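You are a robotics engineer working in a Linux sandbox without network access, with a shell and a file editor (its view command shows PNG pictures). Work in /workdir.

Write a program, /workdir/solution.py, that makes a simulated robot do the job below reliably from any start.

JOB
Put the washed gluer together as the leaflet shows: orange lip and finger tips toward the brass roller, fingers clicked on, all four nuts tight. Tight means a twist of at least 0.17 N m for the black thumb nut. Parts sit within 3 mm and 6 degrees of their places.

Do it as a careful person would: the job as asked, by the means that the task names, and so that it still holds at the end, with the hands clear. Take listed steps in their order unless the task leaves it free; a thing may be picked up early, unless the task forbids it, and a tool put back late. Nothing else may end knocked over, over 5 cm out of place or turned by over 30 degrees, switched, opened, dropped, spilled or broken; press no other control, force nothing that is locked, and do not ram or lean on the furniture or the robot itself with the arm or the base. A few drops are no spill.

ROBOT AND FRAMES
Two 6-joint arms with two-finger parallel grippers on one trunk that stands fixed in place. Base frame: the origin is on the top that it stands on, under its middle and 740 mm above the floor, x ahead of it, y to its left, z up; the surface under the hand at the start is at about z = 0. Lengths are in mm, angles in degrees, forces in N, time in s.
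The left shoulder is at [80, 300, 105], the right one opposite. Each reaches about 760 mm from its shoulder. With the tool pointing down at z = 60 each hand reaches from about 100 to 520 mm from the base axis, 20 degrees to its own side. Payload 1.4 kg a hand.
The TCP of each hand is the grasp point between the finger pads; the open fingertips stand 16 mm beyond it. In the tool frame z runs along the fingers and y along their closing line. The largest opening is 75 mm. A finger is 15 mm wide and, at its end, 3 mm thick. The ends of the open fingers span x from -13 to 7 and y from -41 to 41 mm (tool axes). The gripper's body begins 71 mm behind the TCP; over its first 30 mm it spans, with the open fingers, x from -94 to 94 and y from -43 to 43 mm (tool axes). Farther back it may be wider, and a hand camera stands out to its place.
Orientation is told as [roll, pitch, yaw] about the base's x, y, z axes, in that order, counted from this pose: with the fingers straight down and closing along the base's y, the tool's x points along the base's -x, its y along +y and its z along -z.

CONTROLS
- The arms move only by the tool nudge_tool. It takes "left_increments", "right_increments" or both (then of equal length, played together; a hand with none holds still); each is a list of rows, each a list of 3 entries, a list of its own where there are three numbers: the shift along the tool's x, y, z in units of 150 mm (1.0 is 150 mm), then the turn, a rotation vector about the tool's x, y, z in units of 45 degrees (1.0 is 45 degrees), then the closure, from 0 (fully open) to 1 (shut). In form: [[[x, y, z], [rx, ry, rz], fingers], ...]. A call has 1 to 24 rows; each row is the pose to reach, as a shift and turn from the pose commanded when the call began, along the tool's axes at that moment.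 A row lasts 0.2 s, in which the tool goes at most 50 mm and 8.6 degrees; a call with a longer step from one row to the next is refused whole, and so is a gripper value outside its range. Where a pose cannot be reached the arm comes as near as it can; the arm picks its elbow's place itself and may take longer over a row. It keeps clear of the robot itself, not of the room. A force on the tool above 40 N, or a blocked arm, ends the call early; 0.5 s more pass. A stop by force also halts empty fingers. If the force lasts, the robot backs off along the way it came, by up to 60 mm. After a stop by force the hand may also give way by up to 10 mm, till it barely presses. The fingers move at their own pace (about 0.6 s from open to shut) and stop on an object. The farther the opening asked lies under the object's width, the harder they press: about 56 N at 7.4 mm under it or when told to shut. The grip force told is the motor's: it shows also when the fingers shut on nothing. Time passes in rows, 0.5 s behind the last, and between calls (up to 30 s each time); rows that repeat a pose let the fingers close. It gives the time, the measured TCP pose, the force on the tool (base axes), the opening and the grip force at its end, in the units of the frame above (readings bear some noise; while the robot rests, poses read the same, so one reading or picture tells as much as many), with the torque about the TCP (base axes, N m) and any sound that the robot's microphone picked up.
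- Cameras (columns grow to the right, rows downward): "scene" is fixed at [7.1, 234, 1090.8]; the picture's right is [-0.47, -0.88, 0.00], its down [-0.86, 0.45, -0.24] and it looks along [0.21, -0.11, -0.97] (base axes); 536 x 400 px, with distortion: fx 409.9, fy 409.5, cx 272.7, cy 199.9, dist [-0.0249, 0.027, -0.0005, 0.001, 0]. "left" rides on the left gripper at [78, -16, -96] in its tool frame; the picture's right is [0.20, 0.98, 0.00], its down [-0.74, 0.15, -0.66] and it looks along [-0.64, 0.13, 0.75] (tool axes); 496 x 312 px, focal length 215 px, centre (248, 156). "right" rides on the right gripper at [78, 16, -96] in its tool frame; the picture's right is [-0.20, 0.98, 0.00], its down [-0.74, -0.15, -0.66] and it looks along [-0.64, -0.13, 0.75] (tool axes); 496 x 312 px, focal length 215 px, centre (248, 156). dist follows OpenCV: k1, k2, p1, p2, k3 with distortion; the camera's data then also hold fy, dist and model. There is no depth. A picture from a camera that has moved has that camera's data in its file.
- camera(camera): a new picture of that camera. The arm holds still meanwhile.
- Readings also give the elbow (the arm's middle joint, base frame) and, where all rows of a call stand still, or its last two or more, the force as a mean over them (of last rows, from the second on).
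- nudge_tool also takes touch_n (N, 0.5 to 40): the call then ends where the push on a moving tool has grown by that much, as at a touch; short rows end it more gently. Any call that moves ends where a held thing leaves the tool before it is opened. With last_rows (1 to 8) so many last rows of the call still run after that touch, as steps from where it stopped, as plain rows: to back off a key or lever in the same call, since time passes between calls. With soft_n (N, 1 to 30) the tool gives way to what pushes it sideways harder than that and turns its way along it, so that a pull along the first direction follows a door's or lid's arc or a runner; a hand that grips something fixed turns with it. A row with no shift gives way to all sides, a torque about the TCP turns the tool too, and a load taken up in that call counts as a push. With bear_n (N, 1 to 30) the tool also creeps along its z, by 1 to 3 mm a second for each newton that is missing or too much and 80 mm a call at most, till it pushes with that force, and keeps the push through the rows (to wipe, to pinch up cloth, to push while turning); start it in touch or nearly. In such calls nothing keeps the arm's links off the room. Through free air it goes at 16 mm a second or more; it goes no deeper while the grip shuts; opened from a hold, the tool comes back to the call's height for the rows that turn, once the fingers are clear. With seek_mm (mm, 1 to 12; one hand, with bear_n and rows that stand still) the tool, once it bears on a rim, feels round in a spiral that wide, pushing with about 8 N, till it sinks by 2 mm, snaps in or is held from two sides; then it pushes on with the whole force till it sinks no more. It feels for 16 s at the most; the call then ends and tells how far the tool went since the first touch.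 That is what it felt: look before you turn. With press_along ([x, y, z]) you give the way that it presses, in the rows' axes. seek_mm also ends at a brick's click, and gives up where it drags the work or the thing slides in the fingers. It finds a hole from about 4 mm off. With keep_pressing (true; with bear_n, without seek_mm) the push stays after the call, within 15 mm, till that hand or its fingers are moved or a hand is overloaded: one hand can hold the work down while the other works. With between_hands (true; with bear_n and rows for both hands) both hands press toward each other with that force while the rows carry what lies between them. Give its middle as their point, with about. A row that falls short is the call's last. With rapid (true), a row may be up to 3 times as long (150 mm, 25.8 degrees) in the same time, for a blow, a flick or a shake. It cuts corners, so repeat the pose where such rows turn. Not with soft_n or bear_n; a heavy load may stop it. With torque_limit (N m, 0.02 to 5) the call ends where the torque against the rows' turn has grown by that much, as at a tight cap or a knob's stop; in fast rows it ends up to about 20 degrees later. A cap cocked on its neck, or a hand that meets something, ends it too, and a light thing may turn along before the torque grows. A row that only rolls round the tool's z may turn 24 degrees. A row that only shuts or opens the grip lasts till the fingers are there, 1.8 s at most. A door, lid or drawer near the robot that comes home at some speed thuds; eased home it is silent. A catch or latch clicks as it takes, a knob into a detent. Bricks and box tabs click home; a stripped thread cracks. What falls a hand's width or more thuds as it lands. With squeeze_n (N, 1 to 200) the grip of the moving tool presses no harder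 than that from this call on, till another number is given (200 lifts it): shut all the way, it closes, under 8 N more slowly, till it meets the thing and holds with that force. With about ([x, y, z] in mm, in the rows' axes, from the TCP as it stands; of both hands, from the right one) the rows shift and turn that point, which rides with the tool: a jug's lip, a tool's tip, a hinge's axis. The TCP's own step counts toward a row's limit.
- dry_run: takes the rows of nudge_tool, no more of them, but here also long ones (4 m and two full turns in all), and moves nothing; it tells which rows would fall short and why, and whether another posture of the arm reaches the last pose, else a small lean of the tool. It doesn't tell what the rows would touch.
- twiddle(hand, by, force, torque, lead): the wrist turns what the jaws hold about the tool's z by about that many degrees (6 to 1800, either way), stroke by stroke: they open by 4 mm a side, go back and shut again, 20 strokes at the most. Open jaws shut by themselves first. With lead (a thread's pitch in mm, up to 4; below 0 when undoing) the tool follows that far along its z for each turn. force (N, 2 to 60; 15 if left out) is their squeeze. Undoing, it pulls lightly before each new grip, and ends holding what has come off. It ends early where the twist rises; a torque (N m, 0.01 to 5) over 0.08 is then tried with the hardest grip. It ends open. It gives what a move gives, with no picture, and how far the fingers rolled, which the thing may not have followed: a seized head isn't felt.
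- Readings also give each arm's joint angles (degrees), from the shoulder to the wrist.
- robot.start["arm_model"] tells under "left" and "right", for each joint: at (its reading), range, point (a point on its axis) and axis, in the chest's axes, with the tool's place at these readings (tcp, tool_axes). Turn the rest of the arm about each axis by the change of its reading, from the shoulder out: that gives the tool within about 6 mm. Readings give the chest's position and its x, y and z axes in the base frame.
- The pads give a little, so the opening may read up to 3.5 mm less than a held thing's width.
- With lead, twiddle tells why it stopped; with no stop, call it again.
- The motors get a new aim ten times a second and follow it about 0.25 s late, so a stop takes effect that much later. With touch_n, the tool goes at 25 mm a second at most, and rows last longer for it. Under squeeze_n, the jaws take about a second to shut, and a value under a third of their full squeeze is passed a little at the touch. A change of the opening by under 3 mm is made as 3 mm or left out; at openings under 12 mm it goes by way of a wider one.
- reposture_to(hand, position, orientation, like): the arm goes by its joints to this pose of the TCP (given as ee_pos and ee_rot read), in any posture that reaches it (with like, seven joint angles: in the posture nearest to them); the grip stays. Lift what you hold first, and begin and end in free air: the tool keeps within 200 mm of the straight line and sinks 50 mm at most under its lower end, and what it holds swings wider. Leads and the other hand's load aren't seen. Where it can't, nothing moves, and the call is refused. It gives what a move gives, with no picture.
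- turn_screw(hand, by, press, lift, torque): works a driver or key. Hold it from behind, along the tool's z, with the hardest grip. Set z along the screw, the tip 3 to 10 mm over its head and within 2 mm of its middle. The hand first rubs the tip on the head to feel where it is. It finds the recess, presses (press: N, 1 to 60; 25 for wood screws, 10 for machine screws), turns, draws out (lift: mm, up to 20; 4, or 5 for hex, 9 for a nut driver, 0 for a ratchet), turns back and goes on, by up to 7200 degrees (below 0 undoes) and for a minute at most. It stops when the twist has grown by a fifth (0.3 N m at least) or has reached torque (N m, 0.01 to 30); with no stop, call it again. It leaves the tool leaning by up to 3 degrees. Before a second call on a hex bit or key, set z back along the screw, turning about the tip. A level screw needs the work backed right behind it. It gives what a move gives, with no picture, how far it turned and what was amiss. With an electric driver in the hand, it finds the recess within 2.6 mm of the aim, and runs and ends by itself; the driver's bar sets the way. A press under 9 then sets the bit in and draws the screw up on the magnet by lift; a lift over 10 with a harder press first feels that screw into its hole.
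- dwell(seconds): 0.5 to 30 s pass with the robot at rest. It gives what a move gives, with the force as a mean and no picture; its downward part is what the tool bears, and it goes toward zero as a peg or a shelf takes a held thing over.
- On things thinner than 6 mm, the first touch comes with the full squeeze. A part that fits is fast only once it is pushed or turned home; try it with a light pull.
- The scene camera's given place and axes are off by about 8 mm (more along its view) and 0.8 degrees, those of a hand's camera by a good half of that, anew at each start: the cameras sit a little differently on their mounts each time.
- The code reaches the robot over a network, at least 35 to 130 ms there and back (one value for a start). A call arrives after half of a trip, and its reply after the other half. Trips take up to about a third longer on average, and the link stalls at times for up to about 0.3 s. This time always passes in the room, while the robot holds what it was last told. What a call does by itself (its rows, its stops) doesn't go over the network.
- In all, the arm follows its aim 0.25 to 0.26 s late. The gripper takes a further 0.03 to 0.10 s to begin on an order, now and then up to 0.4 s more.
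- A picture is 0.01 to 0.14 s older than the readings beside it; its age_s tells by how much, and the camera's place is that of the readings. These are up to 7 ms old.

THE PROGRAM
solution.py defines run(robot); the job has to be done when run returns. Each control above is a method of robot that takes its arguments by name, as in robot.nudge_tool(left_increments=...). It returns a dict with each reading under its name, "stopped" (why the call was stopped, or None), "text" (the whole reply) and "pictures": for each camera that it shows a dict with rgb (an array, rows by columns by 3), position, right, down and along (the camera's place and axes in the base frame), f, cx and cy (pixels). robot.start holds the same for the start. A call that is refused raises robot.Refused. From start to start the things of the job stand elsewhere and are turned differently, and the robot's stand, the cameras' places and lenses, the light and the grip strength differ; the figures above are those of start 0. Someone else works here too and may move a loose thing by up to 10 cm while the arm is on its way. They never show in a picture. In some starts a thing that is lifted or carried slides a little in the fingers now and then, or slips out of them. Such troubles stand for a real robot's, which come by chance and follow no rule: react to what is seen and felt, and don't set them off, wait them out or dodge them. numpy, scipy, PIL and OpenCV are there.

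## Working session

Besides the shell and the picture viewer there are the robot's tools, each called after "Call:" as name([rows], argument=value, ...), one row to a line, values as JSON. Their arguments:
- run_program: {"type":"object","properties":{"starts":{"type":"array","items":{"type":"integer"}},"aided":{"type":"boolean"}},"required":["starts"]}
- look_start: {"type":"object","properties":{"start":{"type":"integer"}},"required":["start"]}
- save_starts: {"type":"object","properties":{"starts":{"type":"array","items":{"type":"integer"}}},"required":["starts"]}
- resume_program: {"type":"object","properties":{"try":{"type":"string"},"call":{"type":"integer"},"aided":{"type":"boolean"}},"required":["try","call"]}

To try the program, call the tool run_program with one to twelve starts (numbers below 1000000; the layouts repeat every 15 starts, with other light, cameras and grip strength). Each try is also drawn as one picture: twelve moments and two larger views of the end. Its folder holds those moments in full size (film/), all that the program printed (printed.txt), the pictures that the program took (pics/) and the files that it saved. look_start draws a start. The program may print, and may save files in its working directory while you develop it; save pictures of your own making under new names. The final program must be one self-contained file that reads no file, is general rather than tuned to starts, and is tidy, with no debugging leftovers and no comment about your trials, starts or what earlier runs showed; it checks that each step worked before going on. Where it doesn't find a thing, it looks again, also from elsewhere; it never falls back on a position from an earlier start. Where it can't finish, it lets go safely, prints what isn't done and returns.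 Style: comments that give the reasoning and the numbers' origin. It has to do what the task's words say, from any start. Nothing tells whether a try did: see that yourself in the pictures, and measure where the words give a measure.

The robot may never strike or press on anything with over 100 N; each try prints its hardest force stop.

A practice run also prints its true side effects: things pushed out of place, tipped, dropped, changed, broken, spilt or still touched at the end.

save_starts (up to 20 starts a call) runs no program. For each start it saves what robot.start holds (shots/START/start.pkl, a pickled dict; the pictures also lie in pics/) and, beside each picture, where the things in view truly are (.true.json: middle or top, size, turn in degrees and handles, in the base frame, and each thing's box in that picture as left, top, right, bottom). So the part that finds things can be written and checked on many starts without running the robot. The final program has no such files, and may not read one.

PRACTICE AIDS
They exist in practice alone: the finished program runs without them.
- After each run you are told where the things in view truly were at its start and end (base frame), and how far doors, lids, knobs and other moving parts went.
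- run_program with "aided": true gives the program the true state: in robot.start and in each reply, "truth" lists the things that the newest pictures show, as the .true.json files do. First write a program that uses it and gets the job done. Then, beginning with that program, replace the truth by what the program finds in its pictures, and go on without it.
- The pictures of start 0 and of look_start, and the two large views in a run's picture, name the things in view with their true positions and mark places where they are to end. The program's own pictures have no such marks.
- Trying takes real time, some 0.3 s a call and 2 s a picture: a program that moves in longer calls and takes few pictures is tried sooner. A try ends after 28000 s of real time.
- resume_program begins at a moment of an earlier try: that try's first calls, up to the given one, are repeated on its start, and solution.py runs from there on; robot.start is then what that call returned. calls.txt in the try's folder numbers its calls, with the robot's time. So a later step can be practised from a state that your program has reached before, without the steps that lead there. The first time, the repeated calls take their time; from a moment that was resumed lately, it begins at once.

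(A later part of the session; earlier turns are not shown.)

```bash
cd /workdir && cat src/p2_vision.py src/p3_arm.py
```

```text
# ---------------------------------------------------------------------------------------------
# Fitting shapes to pictures
# ---------------------------------------------------------------------------------------------

def sigmas(position, angle):
    """Uncertainties of a pose, from mm and degrees (one number, or one for each axis)."""
    return np.r_[np.broadcast_to(position, 3), np.radians(np.broadcast_to(angle, 3))]


def grid(reach, step, axes=np.eye(3)[:2]):
    """Offsets within a disc or ball along the given axes."""
    line = np.arange(-(reach // step), reach // step + 1) * step
    points = np.stack(np.meshgrid(*[line] * len(axes)), -1).reshape(-1, len(axes))
    return points[norm(points, axis=1) <= reach] @ axes


class Fit:
    """A fitted pose, the share of the edge samples that lie on an edge, and their number."""

    def __init__(self, pose, share=0.0, count=0, information=None):
        self.pose, self.share, self.count, self.information = pose, share, count, information


class View:
    """A picture with its camera's pose. Poses given to its methods are in the same axes as that."""

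    def __init__(self, picture):
        self.rgb = picture["rgb"]
        self.focal = picture["f"]
        self.centre = np.array([picture["cx"], picture["cy"]]) - 0.5  # pixel middles are whole numbers here
        self.size = np.array(self.rgb.shape[1::-1])
        self.camera = shift(*picture["position"])
        axes = np.c_[picture["right"], picture["down"], picture["along"]]
        self.camera[:3, :3] = Rotation.from_matrix(axes).as_matrix()
        # The gamma lifts the shadows, where much of the dark blue frame lies.
        self.image = cv2.GaussianBlur(255 * (self.rgb / np.float32(255)) ** np.float32(0.7), (0, 0), 0.5)
        self.blockers = []  # (shape, pose in the camera's axes) of what rides with the camera
        self.oriented = None
        # Light and colour cast vary, so colours are told as log ratios to the table's green.
        logs = np.log(cv2.GaussianBlur(self.rgb.astype(np.float32), (0, 0), 0.8) + 3)
        colour = np.dstack([logs[..., 0] - logs[..., 1], logs[..., 2] - logs[..., 1], logs[..., 1]])
        green = colour[(colour[..., 0] < -0.06) & (colour[..., 1] < -0.04) & (colour[..., 2] > 3.8)]
        self.colour = colour - (np.median(green, axis=0) if len(green) else 0)  # redder, bluer, brighter

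    def pixels(self, points):
        """Where points in the camera's axes show."""
        return points[:, :2] / np.maximum(points[:, 2:], 1) * self.focal + self.centre

    def on_plane(self, uv, height=0.0):
        """The points at that height that show at these pixels (far away, if they look level or up)."""
        rays = np.c_[(uv - self.centre) / self.focal, np.ones(len(uv))] @ self.camera[:3, :3].T
        eye = self.camera[:3, 3]
        return eye + rays * (height - eye[2]) / np.minimum(rays[:, 2:], -1e-3)

    def unblocked(self, points, others=(), margin=3):
        """Which points (camera's axes) lie in the picture and are not behind the hand or `others`."""
        uv = self.pixels(points)
        free = (points[:, 2] > 20) & (uv > margin).all(1) & (uv < self.size - 1 - margin).all(1)
        to_camera = inv(self.camera)
        for shape, pose, grow in ([(s, p, 0.7) for s, p in self.blockers]
                                  + [(s, to_camera @ p, 0.3) for s, p in others]):
            if free.any():
                back = inv(pose)
                free[free] = ~shape.hides(back[:3, 3], moved(back, points[free]), grow)
        return free

    def visible_edges(self, shape, pose, others=()):
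        local = inv(self.camera) @ pose
        rows = shape.outline(inv(local)[:3, 3])
        return rows[self.unblocked(moved(local, rows[:, :3]), others)]

    def project_edges(self, rows, pose):
        """Edge samples in the camera's axes, their pixels, and the edges' normals in the picture."""
        local = inv(self.camera) @ pose
        points = moved(local, rows[:, :3])
        uv = self.pixels(points)
        along = self.pixels(points + 0.1 * rows[:, 3:] @ local[:3, :3].T) - uv
        return points, uv, np.c_[-along[:, 1], along[:, 0]] / (norm(along, axis=1, keepdims=True) + 1e-9)

    def nearest_edges(self, uv, normals, reach):
        """How far along each normal the likeliest edge lies (pixels), and its strength (0 to 1)."""
        t = np.arange(-reach - 1, reach + 1.01, 0.5)
        across = uv[:, None] + t[:, None] * normals[:, None]
        profile = 0
        for side in (-1, 0, 1):
            at = (across + side * normals[:, None, ::-1] * [-1, 1]).astype(np.float32)
            profile = profile + cv2.remap(self.image, at, None, cv2.INTER_CUBIC, borderMode=cv2.BORDER_REPLICATE) / 3
        slope = norm(profile[:, 2:] - profile[:, :-2], axis=2)
        before, here, after, t = slope[:, :-2], slope[:, 1:-1], slope[:, 2:], t[2:-2]
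        peak = (here > before) & (here >= after) & (here > 4)  # the grain gives slopes of up to 4
        merit = np.where(peak, np.minimum(here, 25) ** 0.7 * np.exp(-0.5 * (t / (0.6 * reach)) ** 2), 0)
        best = np.arange(len(uv)), merit.argmax(1)
        bend = np.minimum(before[best] - 2 * here[best] + after[best], -1e-6)
        offset = t[best[1]] + 0.25 * (before[best] - after[best]) / bend
        return np.where(peak[best], offset, 0), np.where(peak[best], np.minimum(here[best] / 15, 1), 0)

    def equations(self, rows, pose, anchor, reach):
        """Normal equations for a small move of the shape in the anchor's axes, and the share that fits."""
        points, uv, normals = self.project_edges(rows, pose)
        offset, strength = self.nearest_edges(uv, normals, reach)
        local = inv(self.camera) @ anchor
        rate = self.focal / points[:, 2:] * np.c_[normals, -(normals * points[:, :2]).sum(1) / points[:, 2]]
        rate = rate @ local[:3, :3]
        J = np.c_[rate, np.cross(moved(inv(local), points), rate)]
        # An edge is found to 0.25 px, but neighbouring samples share their errors: each counts as 0.7 px.
        weight = 2 * strength / (1 + (offset / (0.3 * reach + 0.1)) ** 2) ** 2
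        return J.T @ (J * weight[:, None]), J.T @ (weight * offset), np.mean((abs(offset) < 0.8) & (strength > 0))

    def fit(self, shape, pose, sigma, anchor=None, others=(), reaches=(3, 2, 1.5, 1.5), expected=None):
        """Moves the shape's edges onto the picture's, starting from `pose`.

        The shape is thought to lie at `expected`, give or take `sigma` in the anchor's axes.
        """
        expected = pose if expected is None else expected
        anchor = expected if anchor is None else anchor
        prior = np.diag(sigma ** -2.0)
        rows, seen_at = None, None
        for reach in reaches:
            if rows is None or gap(seen_at, pose)[0] > 1.5 or gap(seen_at, pose)[1] > 2:
                rows, seen_at = self.visible_edges(shape, pose, others), pose
            if len(rows) < 8:
                return Fit(pose, information=0 * prior)
            H, g, share = self.equations(rows, pose, anchor, reach)
            strayed = untwist(inv(anchor) @ pose @ inv(expected) @ anchor)
            pose = anchor @ twist(np.linalg.solve(H + prior, g - prior @ strayed)) @ inv(anchor) @ pose
        return Fit(pose, share, len(rows), H)

    def silhouette(self, bodies, grow=0):
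        """A mask of the pixels that the bodies cover, widened by `grow` pixels."""
        mask = np.zeros(self.rgb.shape[:2], np.uint8)
        for shape, pose in bodies:
            local = inv(self.camera) @ pose
            for corners in shape.corners_by_solid:
                points = moved(local, corners)
                points = points[points[:, 2] > 5]
                if len(points) > 2:
                    outline = cv2.convexHull((16 * self.pixels(points)).round().astype(np.int32))
                    cv2.fillConvexPoly(mask, outline, 1, shift=4)
        return cv2.dilate(mask, np.ones((2 * grow + 1,) * 2)) > 0

    def hand_mask(self):
        return self.silhouette([(shape, self.camera @ pose) for shape, pose in self.blockers], 3)

    def edge_maps(self):
        """Edge strength for eight directions; capped, so that no single strong edge rules."""
        if self.oriented is None:
            smooth = cv2.GaussianBlur(self.image, (0, 0), 0.6)
            gx, gy = (cv2.Sobel(smooth, cv2.CV_32F, *d) / 8 for d in ((1, 0), (0, 1)))
            slopes = [norm(gx * np.float32(np.cos(t)) + gy * np.float32(np.sin(t)), axis=2)
                      for t in np.arange(8) * np.pi / 8]
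            self.oriented = np.array([cv2.GaussianBlur(np.clip(slopes[k] - slopes[k - 4], 0, 8), (0, 0), 0.8)
                                      for k in range(8)])
            self.oriented[:, self.hand_mask()] = 1  # neither for nor against
        return self.oriented

    def read_map(self, values, points, outside, *layer):
        """The values of a map where points (camera's axes, in an array of any shape) show."""
        u, v = self.pixels(points.reshape(-1, 3)).round().astype(int).T.reshape((2,) + points.shape[:-1])
        inside = (u >= 0) & (v >= 0) & (u < self.size[0]) & (v < self.size[1])
        return np.where(inside, values[(*layer, v * inside, u * inside)], outside)

    def sweep(self, shape, poses, offsets, paint=None, count=1):
        """Tries each pose at each offset, and gives those at which edges and colour agree best."""
        found, steps = [], (offsets @ self.camera[:3, :3])[:, None]
        for pose in poses:
            local = inv(self.camera) @ pose
            rows = shape.outline(inv(local)[:3, 3])
            points, _, normals = self.project_edges(rows[::1 + len(rows) // 120], pose)
            bins = np.round(np.arctan2(normals[:, 1], normals[:, 0]) / np.pi * 8).astype(int) % 8
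            votes = self.read_map(self.edge_maps(), points + steps, 1, bins).mean(1)
            if paint is not None:
                faces = shape.faces[::1 + len(shape.faces) // 60, :3]
                votes *= 0.2 + self.read_map(paint, moved(local, faces) + steps, 0.5).mean(1)
            found.append((votes.max(), shift(*offsets[votes.argmax()]) @ pose))
        return [pose for _, pose in sorted(found, key=lambda item: -item[0])[:count]]

    def slide(self, shape, poses, reach, others=(), count=1):
        """Shifts each pose across the picture, by up to `reach` pixels, to where the most edges agree."""
        maps = np.pad(self.edge_maps(), ((0, 0), (reach, reach), (reach, reach)), constant_values=1)
        found = []
        for pose in poses:
            rows = self.visible_edges(shape, pose, others)
            if len(rows) < 8:
                continue
            points, uv, normals = self.project_edges(rows[::1 + len(rows) // 400], pose)
            bins = np.round(np.arctan2(normals[:, 1], normals[:, 0]) / np.pi * 8).astype(int) % 8
            votes = sum(maps[k, y:y + 2 * reach + 1, x:x + 2 * reach + 1]
                        for (x, y), k in zip(uv.round().astype(int), bins)) / len(uv)
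            y, x = np.unravel_index(votes.argmax(), votes.shape)
            step = np.array([x - reach, y - reach]) / np.mean(1 / points[:, 2]) / self.focal
            found.append((votes[y, x], shift(*self.camera[:3, :2] @ step) @ pose))
        return [pose for _, pose in sorted(found, key=lambda item: -item[0])[:count]]
# ---------------------------------------------------------------------------------------------
# The arms
# ---------------------------------------------------------------------------------------------

JOINTS = [0, 1, 3, 4, 5, 6]  # the readings' third joint is a dummy
OPEN = 75.0
STIFFNESS = np.array([80.0, 85, 80, 10, 10, 10])  # N m per radian, from the joints' give under a load
FRICTION = 0.1  # degrees by which a sliding joint trails its aim
# A joint sticks up to 0.4 degrees off its aim. A shake that dies away leaves it in the middle.
SHAKE = np.outer([0.9, -0.8, 0.7, -0.6, 0.5, -0.4, 0.3, 0], [1, 1, -1, 1, 1, 1])


class Arm:
    """One arm. Its methods take true poses and allow for the errors of the readings."""

    def __init__(self, robot, side):
        self.robot, self.side = robot, side
        self.sign = 1 if side == "left" else -1
        model, chest = robot.start["arm_model"][side], np.round(robot.start["chest position"])
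        self.rest, self.limits = np.array(model["at"])[JOINTS], np.array(model["range"])[JOINTS]
        axes, points = np.array(model["axis"])[JOINTS], np.array(model["point"])[JOINTS] + chest
        self.foot = points[0] * [1, 1, 0]
        self.screws = np.zeros((6, 4, 4))
        for screw, axis, point in zip(self.screws, axes / norm(axes, axis=1, keepdims=True), points):
            screw[:3] = np.c_[skew(axis), np.cross(point, axis)]
        self.rest_pose = shift(*model["tcp"] + chest)
        self.rest_pose[:3, :3] = Rotation.from_matrix(np.array(model["tool_axes"]).T).as_matrix()
        self.set_errors(np.zeros(18))
        self.q = self.rest
        self.read(robot.start)
        self.mount = inv(self.reading) @ View(robot.start["pictures"][side]).camera
        self.aim, self.aim_known = self.reading, False  # the commanded pose, which no reply tells
        self.goal = self.q  # where the joints are meant to be
        self.trim = np.zeros(6)  # what the aim needs beyond that, in degrees
        self.weight, self.load_point = 0.0, np.zeros(3)  # the load, and its place in the tool's axes
        self.grip = OPEN  # the opening asked for
        self.held = None
        self.stop = ""  # why a move was last cut short

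    # Kinematics

    def set_errors(self, errors):
        """The readings' errors: six joint offsets, a move of the tool and a move of the foot (radians)."""
        self.errors, self.offsets = errors, np.degrees(errors[:6])
        self.tool_error, self.foot_error = twist(errors[6:12]), about(self.foot, twist(errors[12:]))

    def forward(self, q):
        """The pose that is read at these joint angles, and the joints' motions in the tool's axes."""
        t = np.radians(q - self.rest)[:, None, None]
        turns = np.eye(4) + np.sin(t) * self.screws + (1 - np.cos(t)) * (self.screws @ self.screws)
        chain = [self.rest_pose]
        for T in turns[::-1]:
            chain.append(T @ chain[-1])
        outer = np.array(chain[5::-1])
        motions = inv(outer) @ self.screws @ outer
        return chain[-1], motions[:, [0, 1, 2, 2, 0, 1], [3, 3, 3, 1, 2, 0]].T

    def inverse(self, pose, q):
        scale = np.array([1, 1, 1, 200, 200, 200])  # the wrist is about 200 mm long
        for _ in range(25):
            here, J = self.forward(q)
            error, J = scale * untwist(inv(here) @ pose), scale[:, None] * J
            if abs(error).max() < 0.01:
                return q
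            step = np.degrees(np.linalg.solve(J.T @ J + 9 * np.eye(6), J.T @ error))
            q = q + step * min(1, 25 / abs(step).max())
        return None

    def pose_at(self, q):
        return self.foot_error @ self.forward(q + self.offsets)[0] @ self.tool_error

    def joints_for(self, pose, near=None, spare=1.0):
        """Joint angles for a true pose, or None if it would leave less than `spare` degrees to a limit."""
        if near is None:
            bearing = self.bearing_of(pose[:3, 3])
            roll = (yaw_of(pose @ DOWN) - bearing + 180) % 360 - 180
            near = np.array([-self.sign * bearing, 30, 80, 60, 90, self.sign * roll])
        q = self.inverse(inv(self.foot_error) @ pose @ inv(self.tool_error), near + self.offsets)
        return None if q is None or self.spare(q - self.offsets) < spare else q - self.offsets

    def needs(self, pose):
        q = self.joints_for(pose, spare=0.5)
        if q is None:
            raise Trouble("it is out of reach")
        return q

    def spare(self, q):
        return min((q - self.limits[:, 0]).min(), (self.limits[:, 1] - q).min())

    def bearing_of(self, point):
        return np.degrees(np.arctan2(point[1] - self.foot[1], point[0] - self.foot[0]))

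    def lifted(self, q, height):
        """Joint angles that much higher; the tool leans outward as far as the wrist's range needs it."""
        pose = raised(self.pose_at(q), height)
        outward = turn(yaw=self.bearing_of(pose[:3, 3]))
        for lean in range(0, 50, 3):
            higher = self.joints_for(about(pose[:3, 3], outward @ turn(pitch=-lean) @ inv(outward)) @ pose, q,
                                     min(4, self.spare(q)))
            if higher is not None:
                return higher
        return None

    def give(self, q, force):
        """By how much the aim must lead the joints for the tool to exert a force at the load point."""
        pose, J = self.forward(q)
        force = (self.foot_error @ self.forward(q + self.offsets)[0])[:3, :3].T @ force
        return np.degrees(J.T @ np.r_[force, np.cross(self.load_point, force)] / 1000 / STIFFNESS)

    # Commands

    @property
    def pose(self):
        return self.pose_at(self.q)

    @property
    def lag(self):
        """How far the load point is from its goal, in the base's axes."""
        return moved(self.pose, self.load_point) - moved(self.pose_at(self.goal), self.load_point)

    def read(self, reply):
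        self.reading = shift(*reply[self.side + "_ee_pos"]) @ turn(*reply[self.side + "_ee_rot"]) @ DOWN
        self.q = self.inverse(self.reading, np.array(reply[self.side + "_joint angles"])[JOINTS])
        self.opening = reply[self.side + "_opening"]
        self.text = reply["text"]

    def rows(self, poses):
        steps = [untwist(inv(self.aim) @ pose) for pose in poses]
        for last, x in zip(steps, steps[1:]):
            if norm(x[3:] - last[3:]) > np.pi:  # past half a turn, a rotation vector flips
                x[3:] *= 1 - 2 * np.pi / norm(x[3:])
        return {self.side + "_increments": [[list(x[:3] / 150), list(np.degrees(x[3:]) / 45), 1 - self.grip / OPEN]
                                            for x in steps]}

    def send(self, aims):
        """Plays a row for each set of joint angles."""
        poses = [self.aim]
        for q in aims:
            last, pose = poses[-1], self.forward(q)[0]
            distance, angle = gap(last, pose)
            count = int(max(distance / 48, angle / 8.2)) + 1  # a row may be 50 mm and 8.6 degrees long
            poses += [blend(last, pose, (k + 1) / count) for k in range(count)]
        for first in range(1, len(poses), 24):
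            reply = self.robot.nudge_tool(**self.rows(poses[first:first + 24]))
            self.read(reply)
            self.aim = poses[first:first + 24][-1]
            if reply["stopped"] or "out of reach" in self.text:
                self.aim, self.goal = self.reading, self.q
                self.aim_known = "now the measured one" in self.text
                note('STOP', self.side, reply["stopped"], [l for l in self.text.split('\n') if 'reach' in l])  # dbg
                self.stop = reply["stopped"] or "the pose is out of reach"
                raise Trouble(self.stop)

    def aim_for(self, q, push=0.0):
        return q + self.trim + self.give(q, np.array([0, 0, self.weight - push]))

    def renew_aim(self):
        """Makes the commanded pose known again by the one call that takes an absolute pose."""
        angles = Rotation.from_matrix((self.aim @ DOWN)[:3, :3]).as_euler("xyz", degrees=True)
        try:
            self.read(self.robot.reposture_to(hand=self.side, position=list(self.aim[:3, 3]),
                                              orientation=list(angles), like=list(np.insert(self.q, 2, 0))))
            self.aim_known, self.trim = True, np.zeros(6)
        except self.robot.Refused:
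            pass  # settling makes up for a wrong aim, only more slowly

    def follow(self, path, push=0.0, shake=False):
        """Goes through a list of joint angles, one a row, leading each moving joint by its friction."""
        steps = np.diff([self.goal] + list(path), axis=0)
        aims = [self.aim_for(q, push) + FRICTION * np.tanh(step / 0.05) for q, step in zip(path, steps)]
        self.goal = path[-1]
        self.send(aims + list(self.aim_for(self.goal, push) + SHAKE) if shake else aims)

    def eased(self, a, b):
        """The rows from one set of joint angles to another, slow at both ends."""
        distance, angle = gap(self.pose_at(a), self.pose_at(b))
        count = int(max(distance / 28, angle / 5, abs(b - a).max() / 5)) + 2
        return [a + share * (b - a) for share in 0.5 - 0.5 * np.cos(np.pi * np.arange(1, count + 1) / count)]

    def straight(self, pose, step=10.0, push=0.0, shake=False):
        """Goes in a straight line, `step` mm a row."""
        start, path = self.pose_at(self.goal), [self.goal]
        distance, angle = gap(start, pose)
        count = int(max(distance, 3 * angle) / step) + 1
        for k in range(count):
            path.append(self.joints_for(blend(start, pose, (k + 1) / count), path[-1], 0))
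            if path[-1] is None:
                raise Trouble("the way is out of reach")
        self.follow(path[1:], push, shake)

    def shake(self):
        self.send(self.aim_for(self.goal) + SHAKE)

    def go(self, pose, tolerance=0.8):
        """Goes straight to a pose in free air and settles there; on the way it learns the weight that it carries."""
        self.straight(pose, shake=True)
        for attempt in range(5):
            if attempt:
                self.shake()
            lag, error = self.lag, self.goal - self.q
            # Each landing scatters by 0.4 mm, so little is learnt from a small miss.
            gain = 0.9 if norm(lag) > 2.5 else 0.2
            per_newton = self.give(self.goal, np.array([0, 0, 1.0]))
            extra = per_newton @ error / (per_newton @ per_newton)
            self.weight += gain * extra
            self.trim = np.clip(self.trim + 0.5 * gain * (error - extra * per_newton), -1.5, 1.5)
            if norm(lag[:2]) < tolerance and abs(lag[2]) < 2 * tolerance:
                break
        note('   go', attempt, lag, self.weight, self.trim)  # dbg

        self.grip = float(np.clip(opening, 0, OPEN))
        self.read(self.robot.nudge_tool(**self.rows([self.aim] * 3)))

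    def picture(self):
        view = View(self.robot.camera(camera=self.side)["pictures"][self.side])
        view.arm, view.q, view.opening = self, self.q, self.opening
        self.mount_camera(view)
        keep(self, view)  # dbg
        return view

    def mount_camera(self, view):
        view.tool = self.pose_at(view.q)
        view.camera = view.tool @ self.mount
        view.blockers = hand_bodies(inv(self.mount), view.opening)[:3]

    def calibrate_camera(self):
        """Finds the camera's place on the hand from the outlines of the fingers at three openings."""
        views = []
        for opening in (15, 45, OPEN):
            self.set_grip(opening)
            views.append(self.picture())
        for view in views:
            view.camera, view.blockers = np.eye(4), []
        told, best = inv(self.mount), Fit(None)
        prior = np.diag(sigmas(4, 0.5) ** -2.0)  # as the task gives the mount's error
        for start in [told] + [view.slide(JAW, [told @ jaw], 22)[0] @ inv(jaw)
                               for view in views[1:] for jaw in jaw_poses(view.opening)]:
            tool = start
            for reach in (8, 6, 4, 3, 2, 1.5, 1.5):
                parts = []
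                for view in views:
                    jaws = [tool @ jaw for jaw in jaw_poses(view.opening)]
                    for jaw, other in (jaws, jaws[::-1]):
                        rows = view.visible_edges(JAW, jaw, [(JAW, other)])
                        parts.append(view.equations(rows, jaw, np.eye(4), reach))
                H, g, share = (sum(column) for column in zip(*parts))
                tool = twist(np.linalg.solve(H + prior, g - prior @ untwist(tool @ inv(told)))) @ tool
            best = max(best, Fit(tool, share / len(parts)), key=lambda fit: fit.share)
        note('mount', self.side, best.share, untwist(best.pose @ inv(told)) * U)  # dbg
        self.mount = inv(best.pose)
```

```bash
cd /workdir && cat src/p4_parts.py src/p5_bench.py
```

```text
# ---------------------------------------------------------------------------------------------
# The parts, and how they are found
# ---------------------------------------------------------------------------------------------

# Ranges of (redder, bluer, brighter) against the table, wide enough for highlights and shade.
BARE = (-0.07, -0.08, -1.2), (0.07, 0.08, 0.6)
STEEL = (0.08, 0.03, -0.6), (0.3, 0.24, 3)
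BLACK = (0.07, 0.0, -4), (0.3, 0.3, -0.25)
NYLON = (0.08, -0.09, -0.6), (0.28, 0.11, 3)
BRASS = (0.08, -3, -2), (0.55, -0.22, 3)
BRONZE = (0.2, -3, -2), (0.7, -0.25, 3)
RED = (0.55, -0.25, -3), (3, 0.3, 3)
ORANGE = (0.5, -0.8, -3), (0.9, -0.25, 3)
PAPER = (0.08, -3, -4), (3, 3, 3)


def painted(colour, limits):
    return cv2.inRange(colour.astype(np.float32), *limits) / np.float32(255)


class Kind:
    """A kind of part.

    seats: its places (x, y, z) in the frame's axes
    entry: the height over its seat at which it enters its guides
    hold: where the fingertips may take it (a list of x, y, z), whether they close along "x" or "y", and its width there
    weight: roughly, as the arm's sag showed it
    period: the turn about the vertical after which it looks and fits the same (0 if it is round)
    rests: the heights at which its origin may lie before it is picked up
    coloured: picks the solids that have the colour, if not all have it
    """

    def __init__(self, name, shape, colour, seats, entry, hold, weight=0.0, period=180, rests=(0,),
                 coloured=slice(None)):
        self.name, self.shape, self.colour, self.entry, self.weight = name, shape, colour, entry, weight
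        self.seats, self.count = [shift(*seat) for seat in seats], len(seats)
        self.tips, self.across, self.width = hold
        self.period, self.rests = period, rests
        self.patch = Shape(3.0)
        for corners in shape.corners_by_solid[coloured]:
            self.patch.solid(corners)
        self.patch.done()

    def turns(self):
        return [turn(yaw=yaw) for yaw in range(0, 360, self.period or 45)]


def on_cheeks(z):
    return [(0, a * CHEEK_Y, z) for a in SIGNS]


PAN = Kind("glue pan", pan_shape(), STEEL, [(0, 0, BASE_TOP)], 4,
           ([(a * 37, y, 15) for a in SIGNS for y in (-12, 0, 12)], "x", 2), 1.6)
BRASS_ROLLER = Kind("brass roller", roller_shape(20, 7), BRASS, [(0, 0, SILL + 20)], 15, ([(0, 0, -12)], "x", 40), 5.0,
                    rests=(25,), coloured=slice(1))
BLACK_ROLLER = Kind("black roller", roller_shape(14, 6), BLACK, [(0, 0, SILL + 54.4)], 13, ([(0, 0, -10)], "x", 28),
                    rests=(25,), coloured=slice(1))
WIPER = Kind("wiper bar", bar_shape(True), ORANGE, [(-NOTCH_X, 0, NOTCH_FLOOR - 3)], 22, ([(0, 0, 9)], "x", 15.8),
             period=360, coloured=slice(3, 4))
PEG_BAR = Kind("peg bar", bar_shape(False), STEEL, [(NOTCH_X, 0, NOTCH_FLOOR - 3)], 17, ([(0, 0, 3)], "x", 15.8))
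PLATE = Kind("feed plate", plate_shape(), STEEL, [(PILLAR_X, 0, PILLAR_TOP)], 10, ([(0, 0, -1)], "x", 56),
             rests=(0, 10))  # it may lie on a strip
CAP = Kind("red cap", cap_shape(), RED, on_cheeks(POST_TOP), 22.5, ([(x, 0, 1.5) for x in (0, -25, 25)], "y", 17.8))
BRONZE_BEARING = Kind("bronze bearing", bearing_shape(15, 30), BRONZE, on_cheeks(SILL), 64, ([(0, 0, 12)], "y", 19), 1.0)
NYLON_BEARING = Kind("nylon bearing", bearing_shape(19.4, 32), NYLON, on_cheeks(SILL + 30), 34, ([(0, 0, 12)], "y", 19))
FINGER = Kind("brass finger", finger_shape(), BRASS, [(NOTCH_X, a * PEG_PITCH, NOTCH_FLOOR + 13) for a in (-1, 0, 1)],
              6.5, ([(0, 0, 3)], "y", 13.8), period=360)
NUT = Kind("thumb nut", nut_shape(), BLACK, [(b * STUD_X, a * CHEEK_Y, POST_TOP + 10) for a in SIGNS for b in SIGNS],
           12.5, ([(0, 0, 2)], "y", 24.4), period=0)
# The large ones first: the small ones are not looked for on top of them.
KINDS = PAN, BRASS_ROLLER, BLACK_ROLLER, WIPER, PLATE, PEG_BAR, CAP, BRONZE_BEARING, NYLON_BEARING, FINGER, NUT


class Part:
    def __init__(self, kind, pose):
        self.kind, self.shape = kind, kind.shape
        self.pose = pose  # None while it is held
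        self.first_pose = pose
        self.in_hand = None  # its pose in the tool's axes while it is held
        self.refused = set()  # grips with which the robot would not go to it
        self.fitted = False  # whether it has been put into the gluer


class Overhead:
    """The table from straight above, put together from pictures; rows go along x, columns along y."""
    CELL, CORNER, SIZE = 2.0, np.array([40.0, -540.0]), (570, 310)

    def __init__(self, views, height):
        to_table = np.array([[0, self.CELL, self.CORNER[0]], [self.CELL, 0, self.CORNER[1]], [0, 0, height], [0, 0, 1]])
        total, weights = 0, np.full(self.SIZE[::-1], 1e-12)
        for view in views:
            lens = np.array([[view.focal, 0, view.centre[0]], [0, view.focal, view.centre[1]], [0, 0, 1]])
            warp = lens @ inv(view.camera)[:3] @ to_table
            pixels = np.mgrid[:view.size[0], :view.size[1]].T.reshape(-1, 2)
            rays = view.on_plane(pixels, height) - view.camera[:3, 3]
            # The steepest view of a spot rules, since it shows the least of the things' sides.
            weight = (np.maximum(-rays[:, 2], 0) / norm(rays, axis=1)).reshape(view.size[::-1]) ** 12
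            weight = (weight * ~view.hand_mask() * (weight > 1e-5)).astype(np.float32)
            flat = cv2.warpPerspective(np.dstack([view.colour, weight]).astype(np.float32), warp, self.SIZE,
                                       flags=cv2.INTER_LINEAR | cv2.WARP_INVERSE_MAP)
            total, weights = total + flat[..., :3] * flat[..., 3:], weights + flat[..., 3]
        self.colour, self.seen = total / weights[..., None], weights > 1e-6
        self.bare = painted(self.colour, BARE) * self.seen

    def footprint(self, bodies, grow=0.0, corner=CORNER, size=SIZE):
        mask = np.zeros(size[::-1], np.uint8)
        for shape, pose in bodies:
            for corners in shape.corners_by_solid:
                cells = (moved(pose, corners)[:, :2] - corner)[:, ::-1] / self.CELL
                cv2.fillConvexPoly(mask, cv2.convexHull((16 * cells).round().astype(np.int32)), 1, shift=4)
        return cv2.dilate(mask, cv2.getStructuringElement(cv2.MORPH_ELLIPSE, (2 * round(grow / self.CELL) + 1,) * 2))

    def cover(self, values, mask):
        """The mean of the values under a mask, for every place of its middle."""
        return cv2.filter2D(values.astype(np.float32), -1, np.float32(mask / mask.sum()), borderType=cv2.BORDER_CONSTANT)

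    def stencil(self, shape, yaw, grow=0.0):
        half = int((norm(shape.corners[:, :2], axis=1).max() + 30) / self.CELL)
        return self.footprint([(shape, turn(yaw=yaw))], grow, -half * self.CELL, (2 * half + 1,) * 2)

    def peaks(self, scores, yaws, apart, count):
        """The best poses of a stack of score maps, one for each yaw, that lie `apart` from each other."""
        best, poses = np.max(scores, axis=0), []
        for _ in range(count):
            row, column = np.unravel_index(best.argmax(), best.shape)
            if best[row, column] <= 0:
                break
            yaw = yaws[np.argmax([score[row, column] for score in scores])]
            poses.append(shift(*self.CORNER + self.CELL * np.array([row, column])) @ turn(yaw=yaw))
            cv2.circle(best, (int(column), int(row)), int(apart / self.CELL), 0, -1)
        return poses

    def candidates(self, kind, taken):
        """Poses at which the kind's outline is filled with its colour and has none of it round it."""
        paint = painted(self.colour, kind.colour) * self.seen * (1 - self.footprint(taken))
        yaws, scores = range(0, kind.period or 1, 6 if kind.shape.radius > 60 else 15), []
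        for yaw in yaws:
            ring = self.stencil(kind.shape, yaw, 14) - self.stencil(kind.shape, yaw, 4)
            inside = self.cover(paint, self.stencil(kind.patch, yaw))
            scores.append((inside - 0.25) * (1.2 + self.cover(self.bare - paint, ring)))
        return self.peaks(scores, yaws, 20, kind.count + 3)

    def leaflet(self, frame):
        """The pose of the leaflet's board: a straight edge of its width with bare table before it."""
        margin, yaws, scores = Shape(8.0), np.arange(-24, 25, 1.5), []
        margin.box((0, 12), (-212, 212), (0, 1))
        margin.done()
        paper = painted(self.colour, PAPER) * self.seen
        for yaw in yaws:
            inside = self.stencil(margin, yaw)
            before = self.footprint([(margin, turn(yaw=yaw) @ shift(x=-14))], 0, -(len(inside) // 2) * self.CELL, inside.shape)
            scores.append(self.cover(paper, inside) - self.cover(paper, before) - 0.5)
        behind = self.CORNER[0] + self.CELL * np.arange(self.SIZE[1]) > frame[0, 3] + 60
        return self.peaks(np.array(scores) * behind[:, None], yaws, 20, 1)


def clear_views(views, shape, pose, others):
    """The views that show most of a shape, the clearest first."""
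    merits = []
    for view in views:
        points = moved(inv(view.camera) @ pose, shape.skin[::1 + len(shape.skin) // 40])
        share = view.unblocked(points, others).mean()
        merits.append((share > 0.4) * share ** 2 / norm(points.mean(0)))
    return [views[k] for k in np.argsort(merits)[::-1] if merits[k] > 0]


def likeness(view, kind, fit, others=()):
    """How well a fit explains the picture, from 0 to 1: by its edges and by its colour."""
    mask = view.silhouette([(kind.patch, fit.pose)]) & ~view.hand_mask() & ~view.silhouette(others)
    paint = painted(view.colour, kind.colour)[mask]
    return fit.share * (min(1.0, 0.3 + paint.mean()) if len(paint) else 1.0)


def lying(view, kind, guesses, reach, spread, others=()):
    """The best fit of a part that lies flat, within `reach` mm and `spread` degrees of one of the guesses."""
    step = min(10.0, np.degrees(3 / kind.shape.radius))
    yaws = np.arange(-(spread // step), spread // step + 1) * step if kind.period else [0]
    poses = view.sweep(kind.shape, [guess @ turn(yaw=yaw) for guess in guesses for yaw in yaws], grid(reach, 1.5), count=4)
    fits = [view.fit(kind.shape, pose, sigmas((4, 4, 0.5), (0.2, 0.2, 6)), others=others, reaches=(3, 2, 2, 1.5, 1.5))
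            for pose in poses]
    for fit in fits:
        fit.likeness = likeness(view, kind, fit)
    return max(fits, key=lambda fit: fit.likeness)


def search(kind, views, taken, screens):
    """The parts of a kind that the views show outside the `taken` bodies: (likeness, pose), the best first."""
    found, overhead = [], Overhead(views, kind.rests[0] + kind.shape.centre[2])
    for guess in overhead.candidates(kind, taken):
        clear = clear_views(views, kind.shape, raised(guess, kind.rests[0]), screens)[:3]
        small = kind.shape.radius < 35  # too small for the top view to tell its turn
        for rest in kind.rests:
            for first in clear[:2]:
                fit = lying(first, kind, [raised(guess, rest)], 12, kind.period / 2 if small else 8, screens)
                # A look-alike may fit from one side, but not from all.
                fits = [fit] + [lying(view, kind, [fit.pose], 3, 0, screens) for view in clear if view is not first]
                found.append((np.mean([each.likeness for each in fits]), fit.pose))
    kept, covered = [], overhead.footprint(taken)
    for score, pose in sorted(found, key=lambda item: -item[0]):
        own = overhead.footprint([(kind.shape, pose)])
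        if (own & covered).sum() < 0.2 * own.sum():
            # The kit's parts lie on the table; look-alikes of other kits stand in their trays.
            ring = (overhead.footprint([(kind.shape, pose)], 24) > own) & overhead.seen
            kept.append((score * min(1.0, 0.7 + overhead.bare[ring].mean()), pose))
            covered |= own
    return sorted(kept, key=lambda item: -item[0])
# ---------------------------------------------------------------------------------------------
# The bench: what stands where, and how the arms get about
# ---------------------------------------------------------------------------------------------

FOOT, TRUNK, LEAFLET, CRADLE = post_shape(62, 170), post_shape(45, 420), leaflet_shape(), cradle_shape()
CRUISE = 135.0  # clears the studs, the tallest thing of the kit, while the arms are not yet calibrated


class Bench:
    def __init__(self, robot):
        self.robot = robot
        self.arms = [Arm(robot, "left"), Arm(robot, "right")]
        self.frame = None  # the gluer frame's pose
        self.sightings = {}  # for each view, the frame in the tool's axes and a weight matrix
        self.fixtures = [(FOOT, shift(*arm.foot)) for arm in self.arms] + [(TRUNK, np.eye(4))]
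        # Until the leaflet is found, the hands keep out of all the room behind the frame.
        self.leaflet = [(LEAFLET, shift(440, y)) for y in (-130, 230)]
        self.parts = []
        self.last_seen = {}  # for each kind, where a part of it went missing
        self.bare = None  # a top view of the table, for finding a spot to put something down

    def screens(self):
        return self.leaflet + ([] if self.frame is None else [(FRAME, self.frame)])

    def obstacles(self, without=()):
        return self.fixtures + self.screens() + [(part.shape, part.pose) for part in self.parts
                                                 if part.pose is not None and part not in without]

    # Getting about

    def bodies(self, arm, tool, opening=None):
        held = [] if arm.held is None else [(arm.held.shape, tool @ arm.held.in_hand)]
        return hand_bodies(tool, arm.opening if opening is None else opening) + held

    def way_is_free(self, arm, a, b, margin):
        """Whether the way by the joints keeps off what is known, and above the loose parts, which may be moved."""
        obstacles = self.obstacles()
        count = int(max(gap(arm.pose_at(a), arm.pose_at(b))[0] / 15, abs(a - b).max() / 5)) + 1
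        for k in range(count + 1):
            bodies = self.bodies(arm, arm.pose_at(a + (b - a) * k / count))
            if lowest(bodies) < 42 or clearance(bodies, obstacles, 12.0) < margin:
                return False
        return True

    def robot_allows(self, arm, path):
        """Asks the robot whether a list of joint angles keeps clear of its own body."""
        path = path[::-(1 + len(path) // 24)][::-1]
        text = self.robot.dry_run(**arm.rows([arm.forward(arm.aim_for(q))[0] for q in path]))["text"]
        note('dry', text[:200]) if "fall short" in text else None  # dbg
        return "fall short" not in text

    def column(self, arm, q):
        """Joint angles from q upward in steps of 15 mm, as far as the arm gets without touching anything."""
        column, obstacles = [q], self.obstacles()
        margin = min(2, clearance(self.bodies(arm, arm.pose_at(q)), obstacles) - 0.5)
        for height in range(15, 215, 15):
            higher = arm.lifted(q, height)
            if higher is None or clearance(self.bodies(arm, arm.pose_at(higher)), obstacles) < margin:
                break
            column.append(higher)
        return column

    def travel(self, arm, q):
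        """Takes the arm to these joint angles: up, across at the lowest level that is free, and down."""
        columns = [self.column(arm, end) for end in (arm.goal, q)]
        heights = [np.array([arm.pose_at(each)[2, 3] for each in column]) for column in columns]
        levels = {tuple(min(len(z) - 1, int((z < level).sum())) for z in heights) for level in range(0, 420, 15)}
        # Beside a tall thing there may be no way with 12 mm to spare; then the highest way is the safest.
        ways = [(level, 12) for level in sorted(levels)] + [(level, 0.4) for level in sorted(levels)[:-5:-1]]
        for (i, j), margin in ways:
            up, down = columns[0][:i + 1], columns[1][j::-1]
            if self.way_is_free(arm, up[-1], down[0], margin):
                across = arm.eased(up[-1], down[0])
                if self.robot_allows(arm, up + across + down):
                    if not arm.aim_known:
                        arm.follow(up)
                        arm.renew_aim()
                        up = up[-1:]
                    return arm.follow(up[1:] + across + down[1:])
        raise Trouble("there is no free way")

    def viewpoint(self, arm, point, distance, yaws=(0, 45, -45, 90, -90), leans=(0, 10, 20, 30, 40), floor=60):
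        """Joint angles that show a point in the half of the picture that the fingers leave free."""
        in_tool = moved(arm.mount, np.array([0, -0.27, 0.96]) * distance)
        obstacles = self.obstacles()
        for yaw in yaws:
            for lean in leans:
                tool = shift(*point) @ tool_pose((0, 0, 0), arm.bearing_of(point) + yaw, lean) @ shift(*-in_tool)
                q, bodies = arm.joints_for(tool, spare=4), self.bodies(arm, tool)
                if q is not None and lowest(bodies) > floor and clearance(bodies, obstacles, 15.0) >= 15:
                    return q
        return None

    def look_from(self, arm, q):
        """A picture taken at these joint angles, or None if the arm cannot get there."""
        if q is None:
            return None
        try:
            self.travel(arm, q)
        except Trouble:
            return None
        return arm.picture()

    def look_at(self, arm, point, distance, **limits):
        return self.look_from(arm, self.viewpoint(arm, point, distance, **limits))

    def park(self, arm):
        q = arm.joints_for(tool_pose(arm.foot + [250, arm.sign * 60, 185], arm.sign * 14, 15))
        if abs(q - arm.goal).max() > 5:
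            self.travel(arm, q)

    def make_room(self, arm):
        for other in self.arms:
            if other is not arm:
                self.park(other)

    # Calibration

    def adjust(self):
        """Refines the arms' errors and the frame's pose so that they explain all sightings of the frame."""
        # Joints are off by degrees, links and feet by millimetres; the frame lies flat on the table.
        spread = np.r_[np.radians([2.0] * 6), sigmas((1.5, 0.7, 1.5), 0.3), sigmas((2, 2, 4), (0.5, 0.7, 0.5))]
        prior = np.r_[spread, spread, 1e3, 1e3, 1e3] ** -2.0
        for _ in range(3):
            H, g = np.diag(prior), -prior * np.r_[self.arms[0].errors, self.arms[1].errors, 0, 0, 0]
            for view, (seen, weight) in self.sightings.items():
                arm = view.arm
                back, J = inv(arm.pose_at(view.q)), np.zeros((6, 39))
                first = 18 * self.arms.index(arm)
                J[:, first:first + 18] = np.c_[arm.forward(view.q + arm.offsets)[1], np.eye(6),
                                               adjoint(back @ shift(*arm.foot))]
                J[:, 36:] = -adjoint(back @ self.frame)[:, [0, 1, 5]]
                error = untwist(back @ self.frame @ inv(seen))
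                weight = weight / (1 + error @ weight @ error / 100)
                H, g = H + J.T @ weight @ J, g + J.T @ weight @ error
            step = np.linalg.solve(H, g)
            for k, arm in enumerate(self.arms):
                arm.set_errors(arm.errors + step[18 * k:18 * k + 18])
            self.frame = self.frame @ twist([step[36], step[37], 0, 0, 0, step[38]])

    def sight_frame(self, view, guesses, tilts=(0,), reach=20):
        """Looks for the frame round the guesses, allowing for a camera that is off by the tilts."""
        view.arm.mount_camera(view)
        self.sightings.pop(view, None)
        best = Fit(None)
        for guess in guesses:
            poses = [about(view.tool[:3, 3], turn(a, b)) @ guess @ turn(yaw=yaw)
                     for a in tilts for b in tilts for yaw in tilts]
            for pose in view.slide(FRAME, poses, reach, count=4):
                fit = view.fit(FRAME, pose, sigmas(15, 5), view.tool, reaches=(8, 8, 6, 6, 5, 4, 3, 2, 1.5, 1.5))
                if fit.count > 200 and fit.share > best.share:
                    best = fit
            if best.share > 0.8:
                break
        note('frame', view.arm.side, best.share, best.count, '' if self.frame is None or best.pose is None else untwist(inv(self.frame) @ best.pose) * U)  # dbg
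        if best.share < 0.7:  # a wrong place gives about 0.6, the right one 0.85
            return False
        if self.frame is None:
            self.frame = shift(*best.pose[:2, 3]) @ turn(yaw=yaw_of(best.pose))
        noise = inv(best.information + np.diag(sigmas(20, 10) ** -2.0)) + np.diag(sigmas(0.3, 0.08) ** 2)
        self.sightings[view] = inv(view.tool) @ best.pose, inv(noise)
        return True

    def calibrate(self, arm):
        """Looks at the frame from many postures, which shows the errors of the arm's readings."""
        unsure = (-5, 0, 5), 36
        for point in ((330, 0, 0), (330, 150, 0), (330, -150, 0)):
            view = self.look_at(arm, point if self.frame is None else self.frame[:3, 3], 330, floor=CRUISE)
            if view is not None:
                arm.calibrate_camera()
                arm.mount_camera(view)
                if self.sight_frame(view, frame_guesses(view) if self.frame is None else [self.frame], *unsure):
                    break
        else:
            raise Trouble("the frame was not found")
        views = [view]
        for x, y, distance, yaw, lean in ((0, 40, 300, 45, 10), (-30, 60, 270, 85, 0), (0, 0, 260, 20, 35),
                                          (30, -20, 260, -10, 10), (0, 0, 300, -45, 15), (-40, 50, 280, -85, 0),
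                                          (-20, -40, 270, -60, 30), (0, 70, 260, 0, 0)):
            self.adjust()
            view = self.look_at(arm, moved(self.frame, (x, arm.sign * y, 20)), distance, yaws=(yaw, 0.6 * yaw),
                                leans=range(lean, 45, 8), floor=CRUISE - 10)
            if view is not None:
                views.append(view)
                self.sight_frame(view, [self.frame]) or self.sight_frame(view, [self.frame], *unsure)
        self.adjust()
        return views

    def survey(self, arm):
        """Pictures of the table in a fan round the arm's foot; each shows a strip 170 mm wide and 500 mm long."""
        views = []
        for bearing in (50, 30, 10, -10, -30, -48, -65):
            yaw = arm.sign * bearing
            for radius in (270, 245, 220):  # an offset of the wrist's joint may shorten the reach
                place = arm.foot + moved(turn(yaw=yaw), (radius, 0, 160))
                q = arm.joints_for(tool_pose(place, yaw - arm.sign * 90, -10), spare=2)
                view = self.look_from(arm, q)
                if view is not None:
                    views.append(view)
                    break
        return views

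    def begin(self):
        """Calibrates the arms, and finds the leaflet and the parts in the pictures taken on the way."""
        for arm in self.arms:
            arm.follow(arm.eased(arm.goal, arm.lifted(arm.goal, 70)))
            arm.renew_aim()
        views = []
        for arm in self.arms:
            views += self.calibrate(arm) + self.survey(arm)
            self.park(arm)
        for _ in range(2):  # now that the errors are roughly known, a wrong first fit can be put right
            for view in views:
                self.sight_frame(view, [self.frame], reach=8)
            self.adjust()
        for view in views:
            view.arm.mount_camera(view)
        note('errors', *[arm.errors * np.r_[[57.3] * 6, U, U] for arm in self.arms], untwist(self.frame) * U)  # dbg
        self.bare = Overhead(views, 0)
        self.leaflet = [(LEAFLET, pose) for pose in self.bare.leaflet(self.frame)] or self.leaflet
        for kind in KINDS:
            self.take_stock(kind, views)
        self.fixtures += [(CRADLE, part.pose) for part in self.parts if part.kind in (BRASS_ROLLER, BLACK_ROLLER)]

    # Finding the parts

    def missing(self, kind):
        return kind.count - sum(part.kind is kind for part in self.parts)

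    def lose(self, part, pose):
        self.parts.remove(part)
        self.last_seen[part.kind] = pose[:3, 3]

    def take_stock(self, kind, views):
        """Adds those parts of a kind that the views show and that are not yet known."""
        taken = [body for body in self.obstacles() if body[0] is not CRADLE]
        found = search(kind, views, taken, self.screens())
        note('stock', kind.name, *[f'{s:.2f}@{p[0, 3]:.0f},{p[1, 3]:.0f},{p[2, 3]:.0f},{yaw_of(p):.0f}' for s, p in found[:self.missing(kind) + 1]])  # dbg
        self.parts += [Part(kind, pose) for score, pose in found[:self.missing(kind)] if score > 0.55]

    def look_round(self, kind, point):
        """Looks for missing parts of a kind near a point, and failing that on the whole table."""
        views = []
        for arm in sorted(self.arms, key=lambda arm: norm(point[:2] - arm.foot[:2])):
            self.make_room(arm)
            for dx, dy in ((0, 0), (-70, 0), (70, 0), (0, -80), (0, 80)):
                view = self.look_at(arm, np.array([point[0] + dx, point[1] + dy, 0]), 270, leans=(-10, 0, 10, 20, 30))
                views += [view] if view else []
            if len(views) > 2:
                break
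        if views:
            self.take_stock(kind, views)
        if self.missing(kind):
            views = []
            for arm in self.arms:
                self.make_room(arm)
                views += self.survey(arm)
            self.take_stock(kind, views)


def frame_guesses(view):
    """Poses round the largest blue patch on the table, the likeliest first."""
    redder, bluer, _ = view.colour.transpose(2, 0, 1)
    mask = cv2.morphologyEx(((bluer > 0.22) & (redder < 0.05)).astype(np.uint8), cv2.MORPH_OPEN, np.ones((5, 5)))
    points = view.on_plane(np.argwhere(mask)[:, ::-1], BASE_TOP)
    points = points[norm(points, axis=1) < 560]
    if len(points) < 2000:
        return []
    x, y, _ = np.percentile(points, (5, 95), axis=0).mean(0)
    offsets = [(dx, dy, yaw) for dx in range(-60, 61, 20) for dy in range(-60, 61, 20) for yaw in range(-30, 31, 10)]
    offsets.sort(key=lambda o: np.hypot(o[0], o[1]) + 3 * abs(o[2]))
    return [shift(x + dx, y + dy) @ turn(yaw=yaw) for dx, dy, yaw in offsets[:60]]
```

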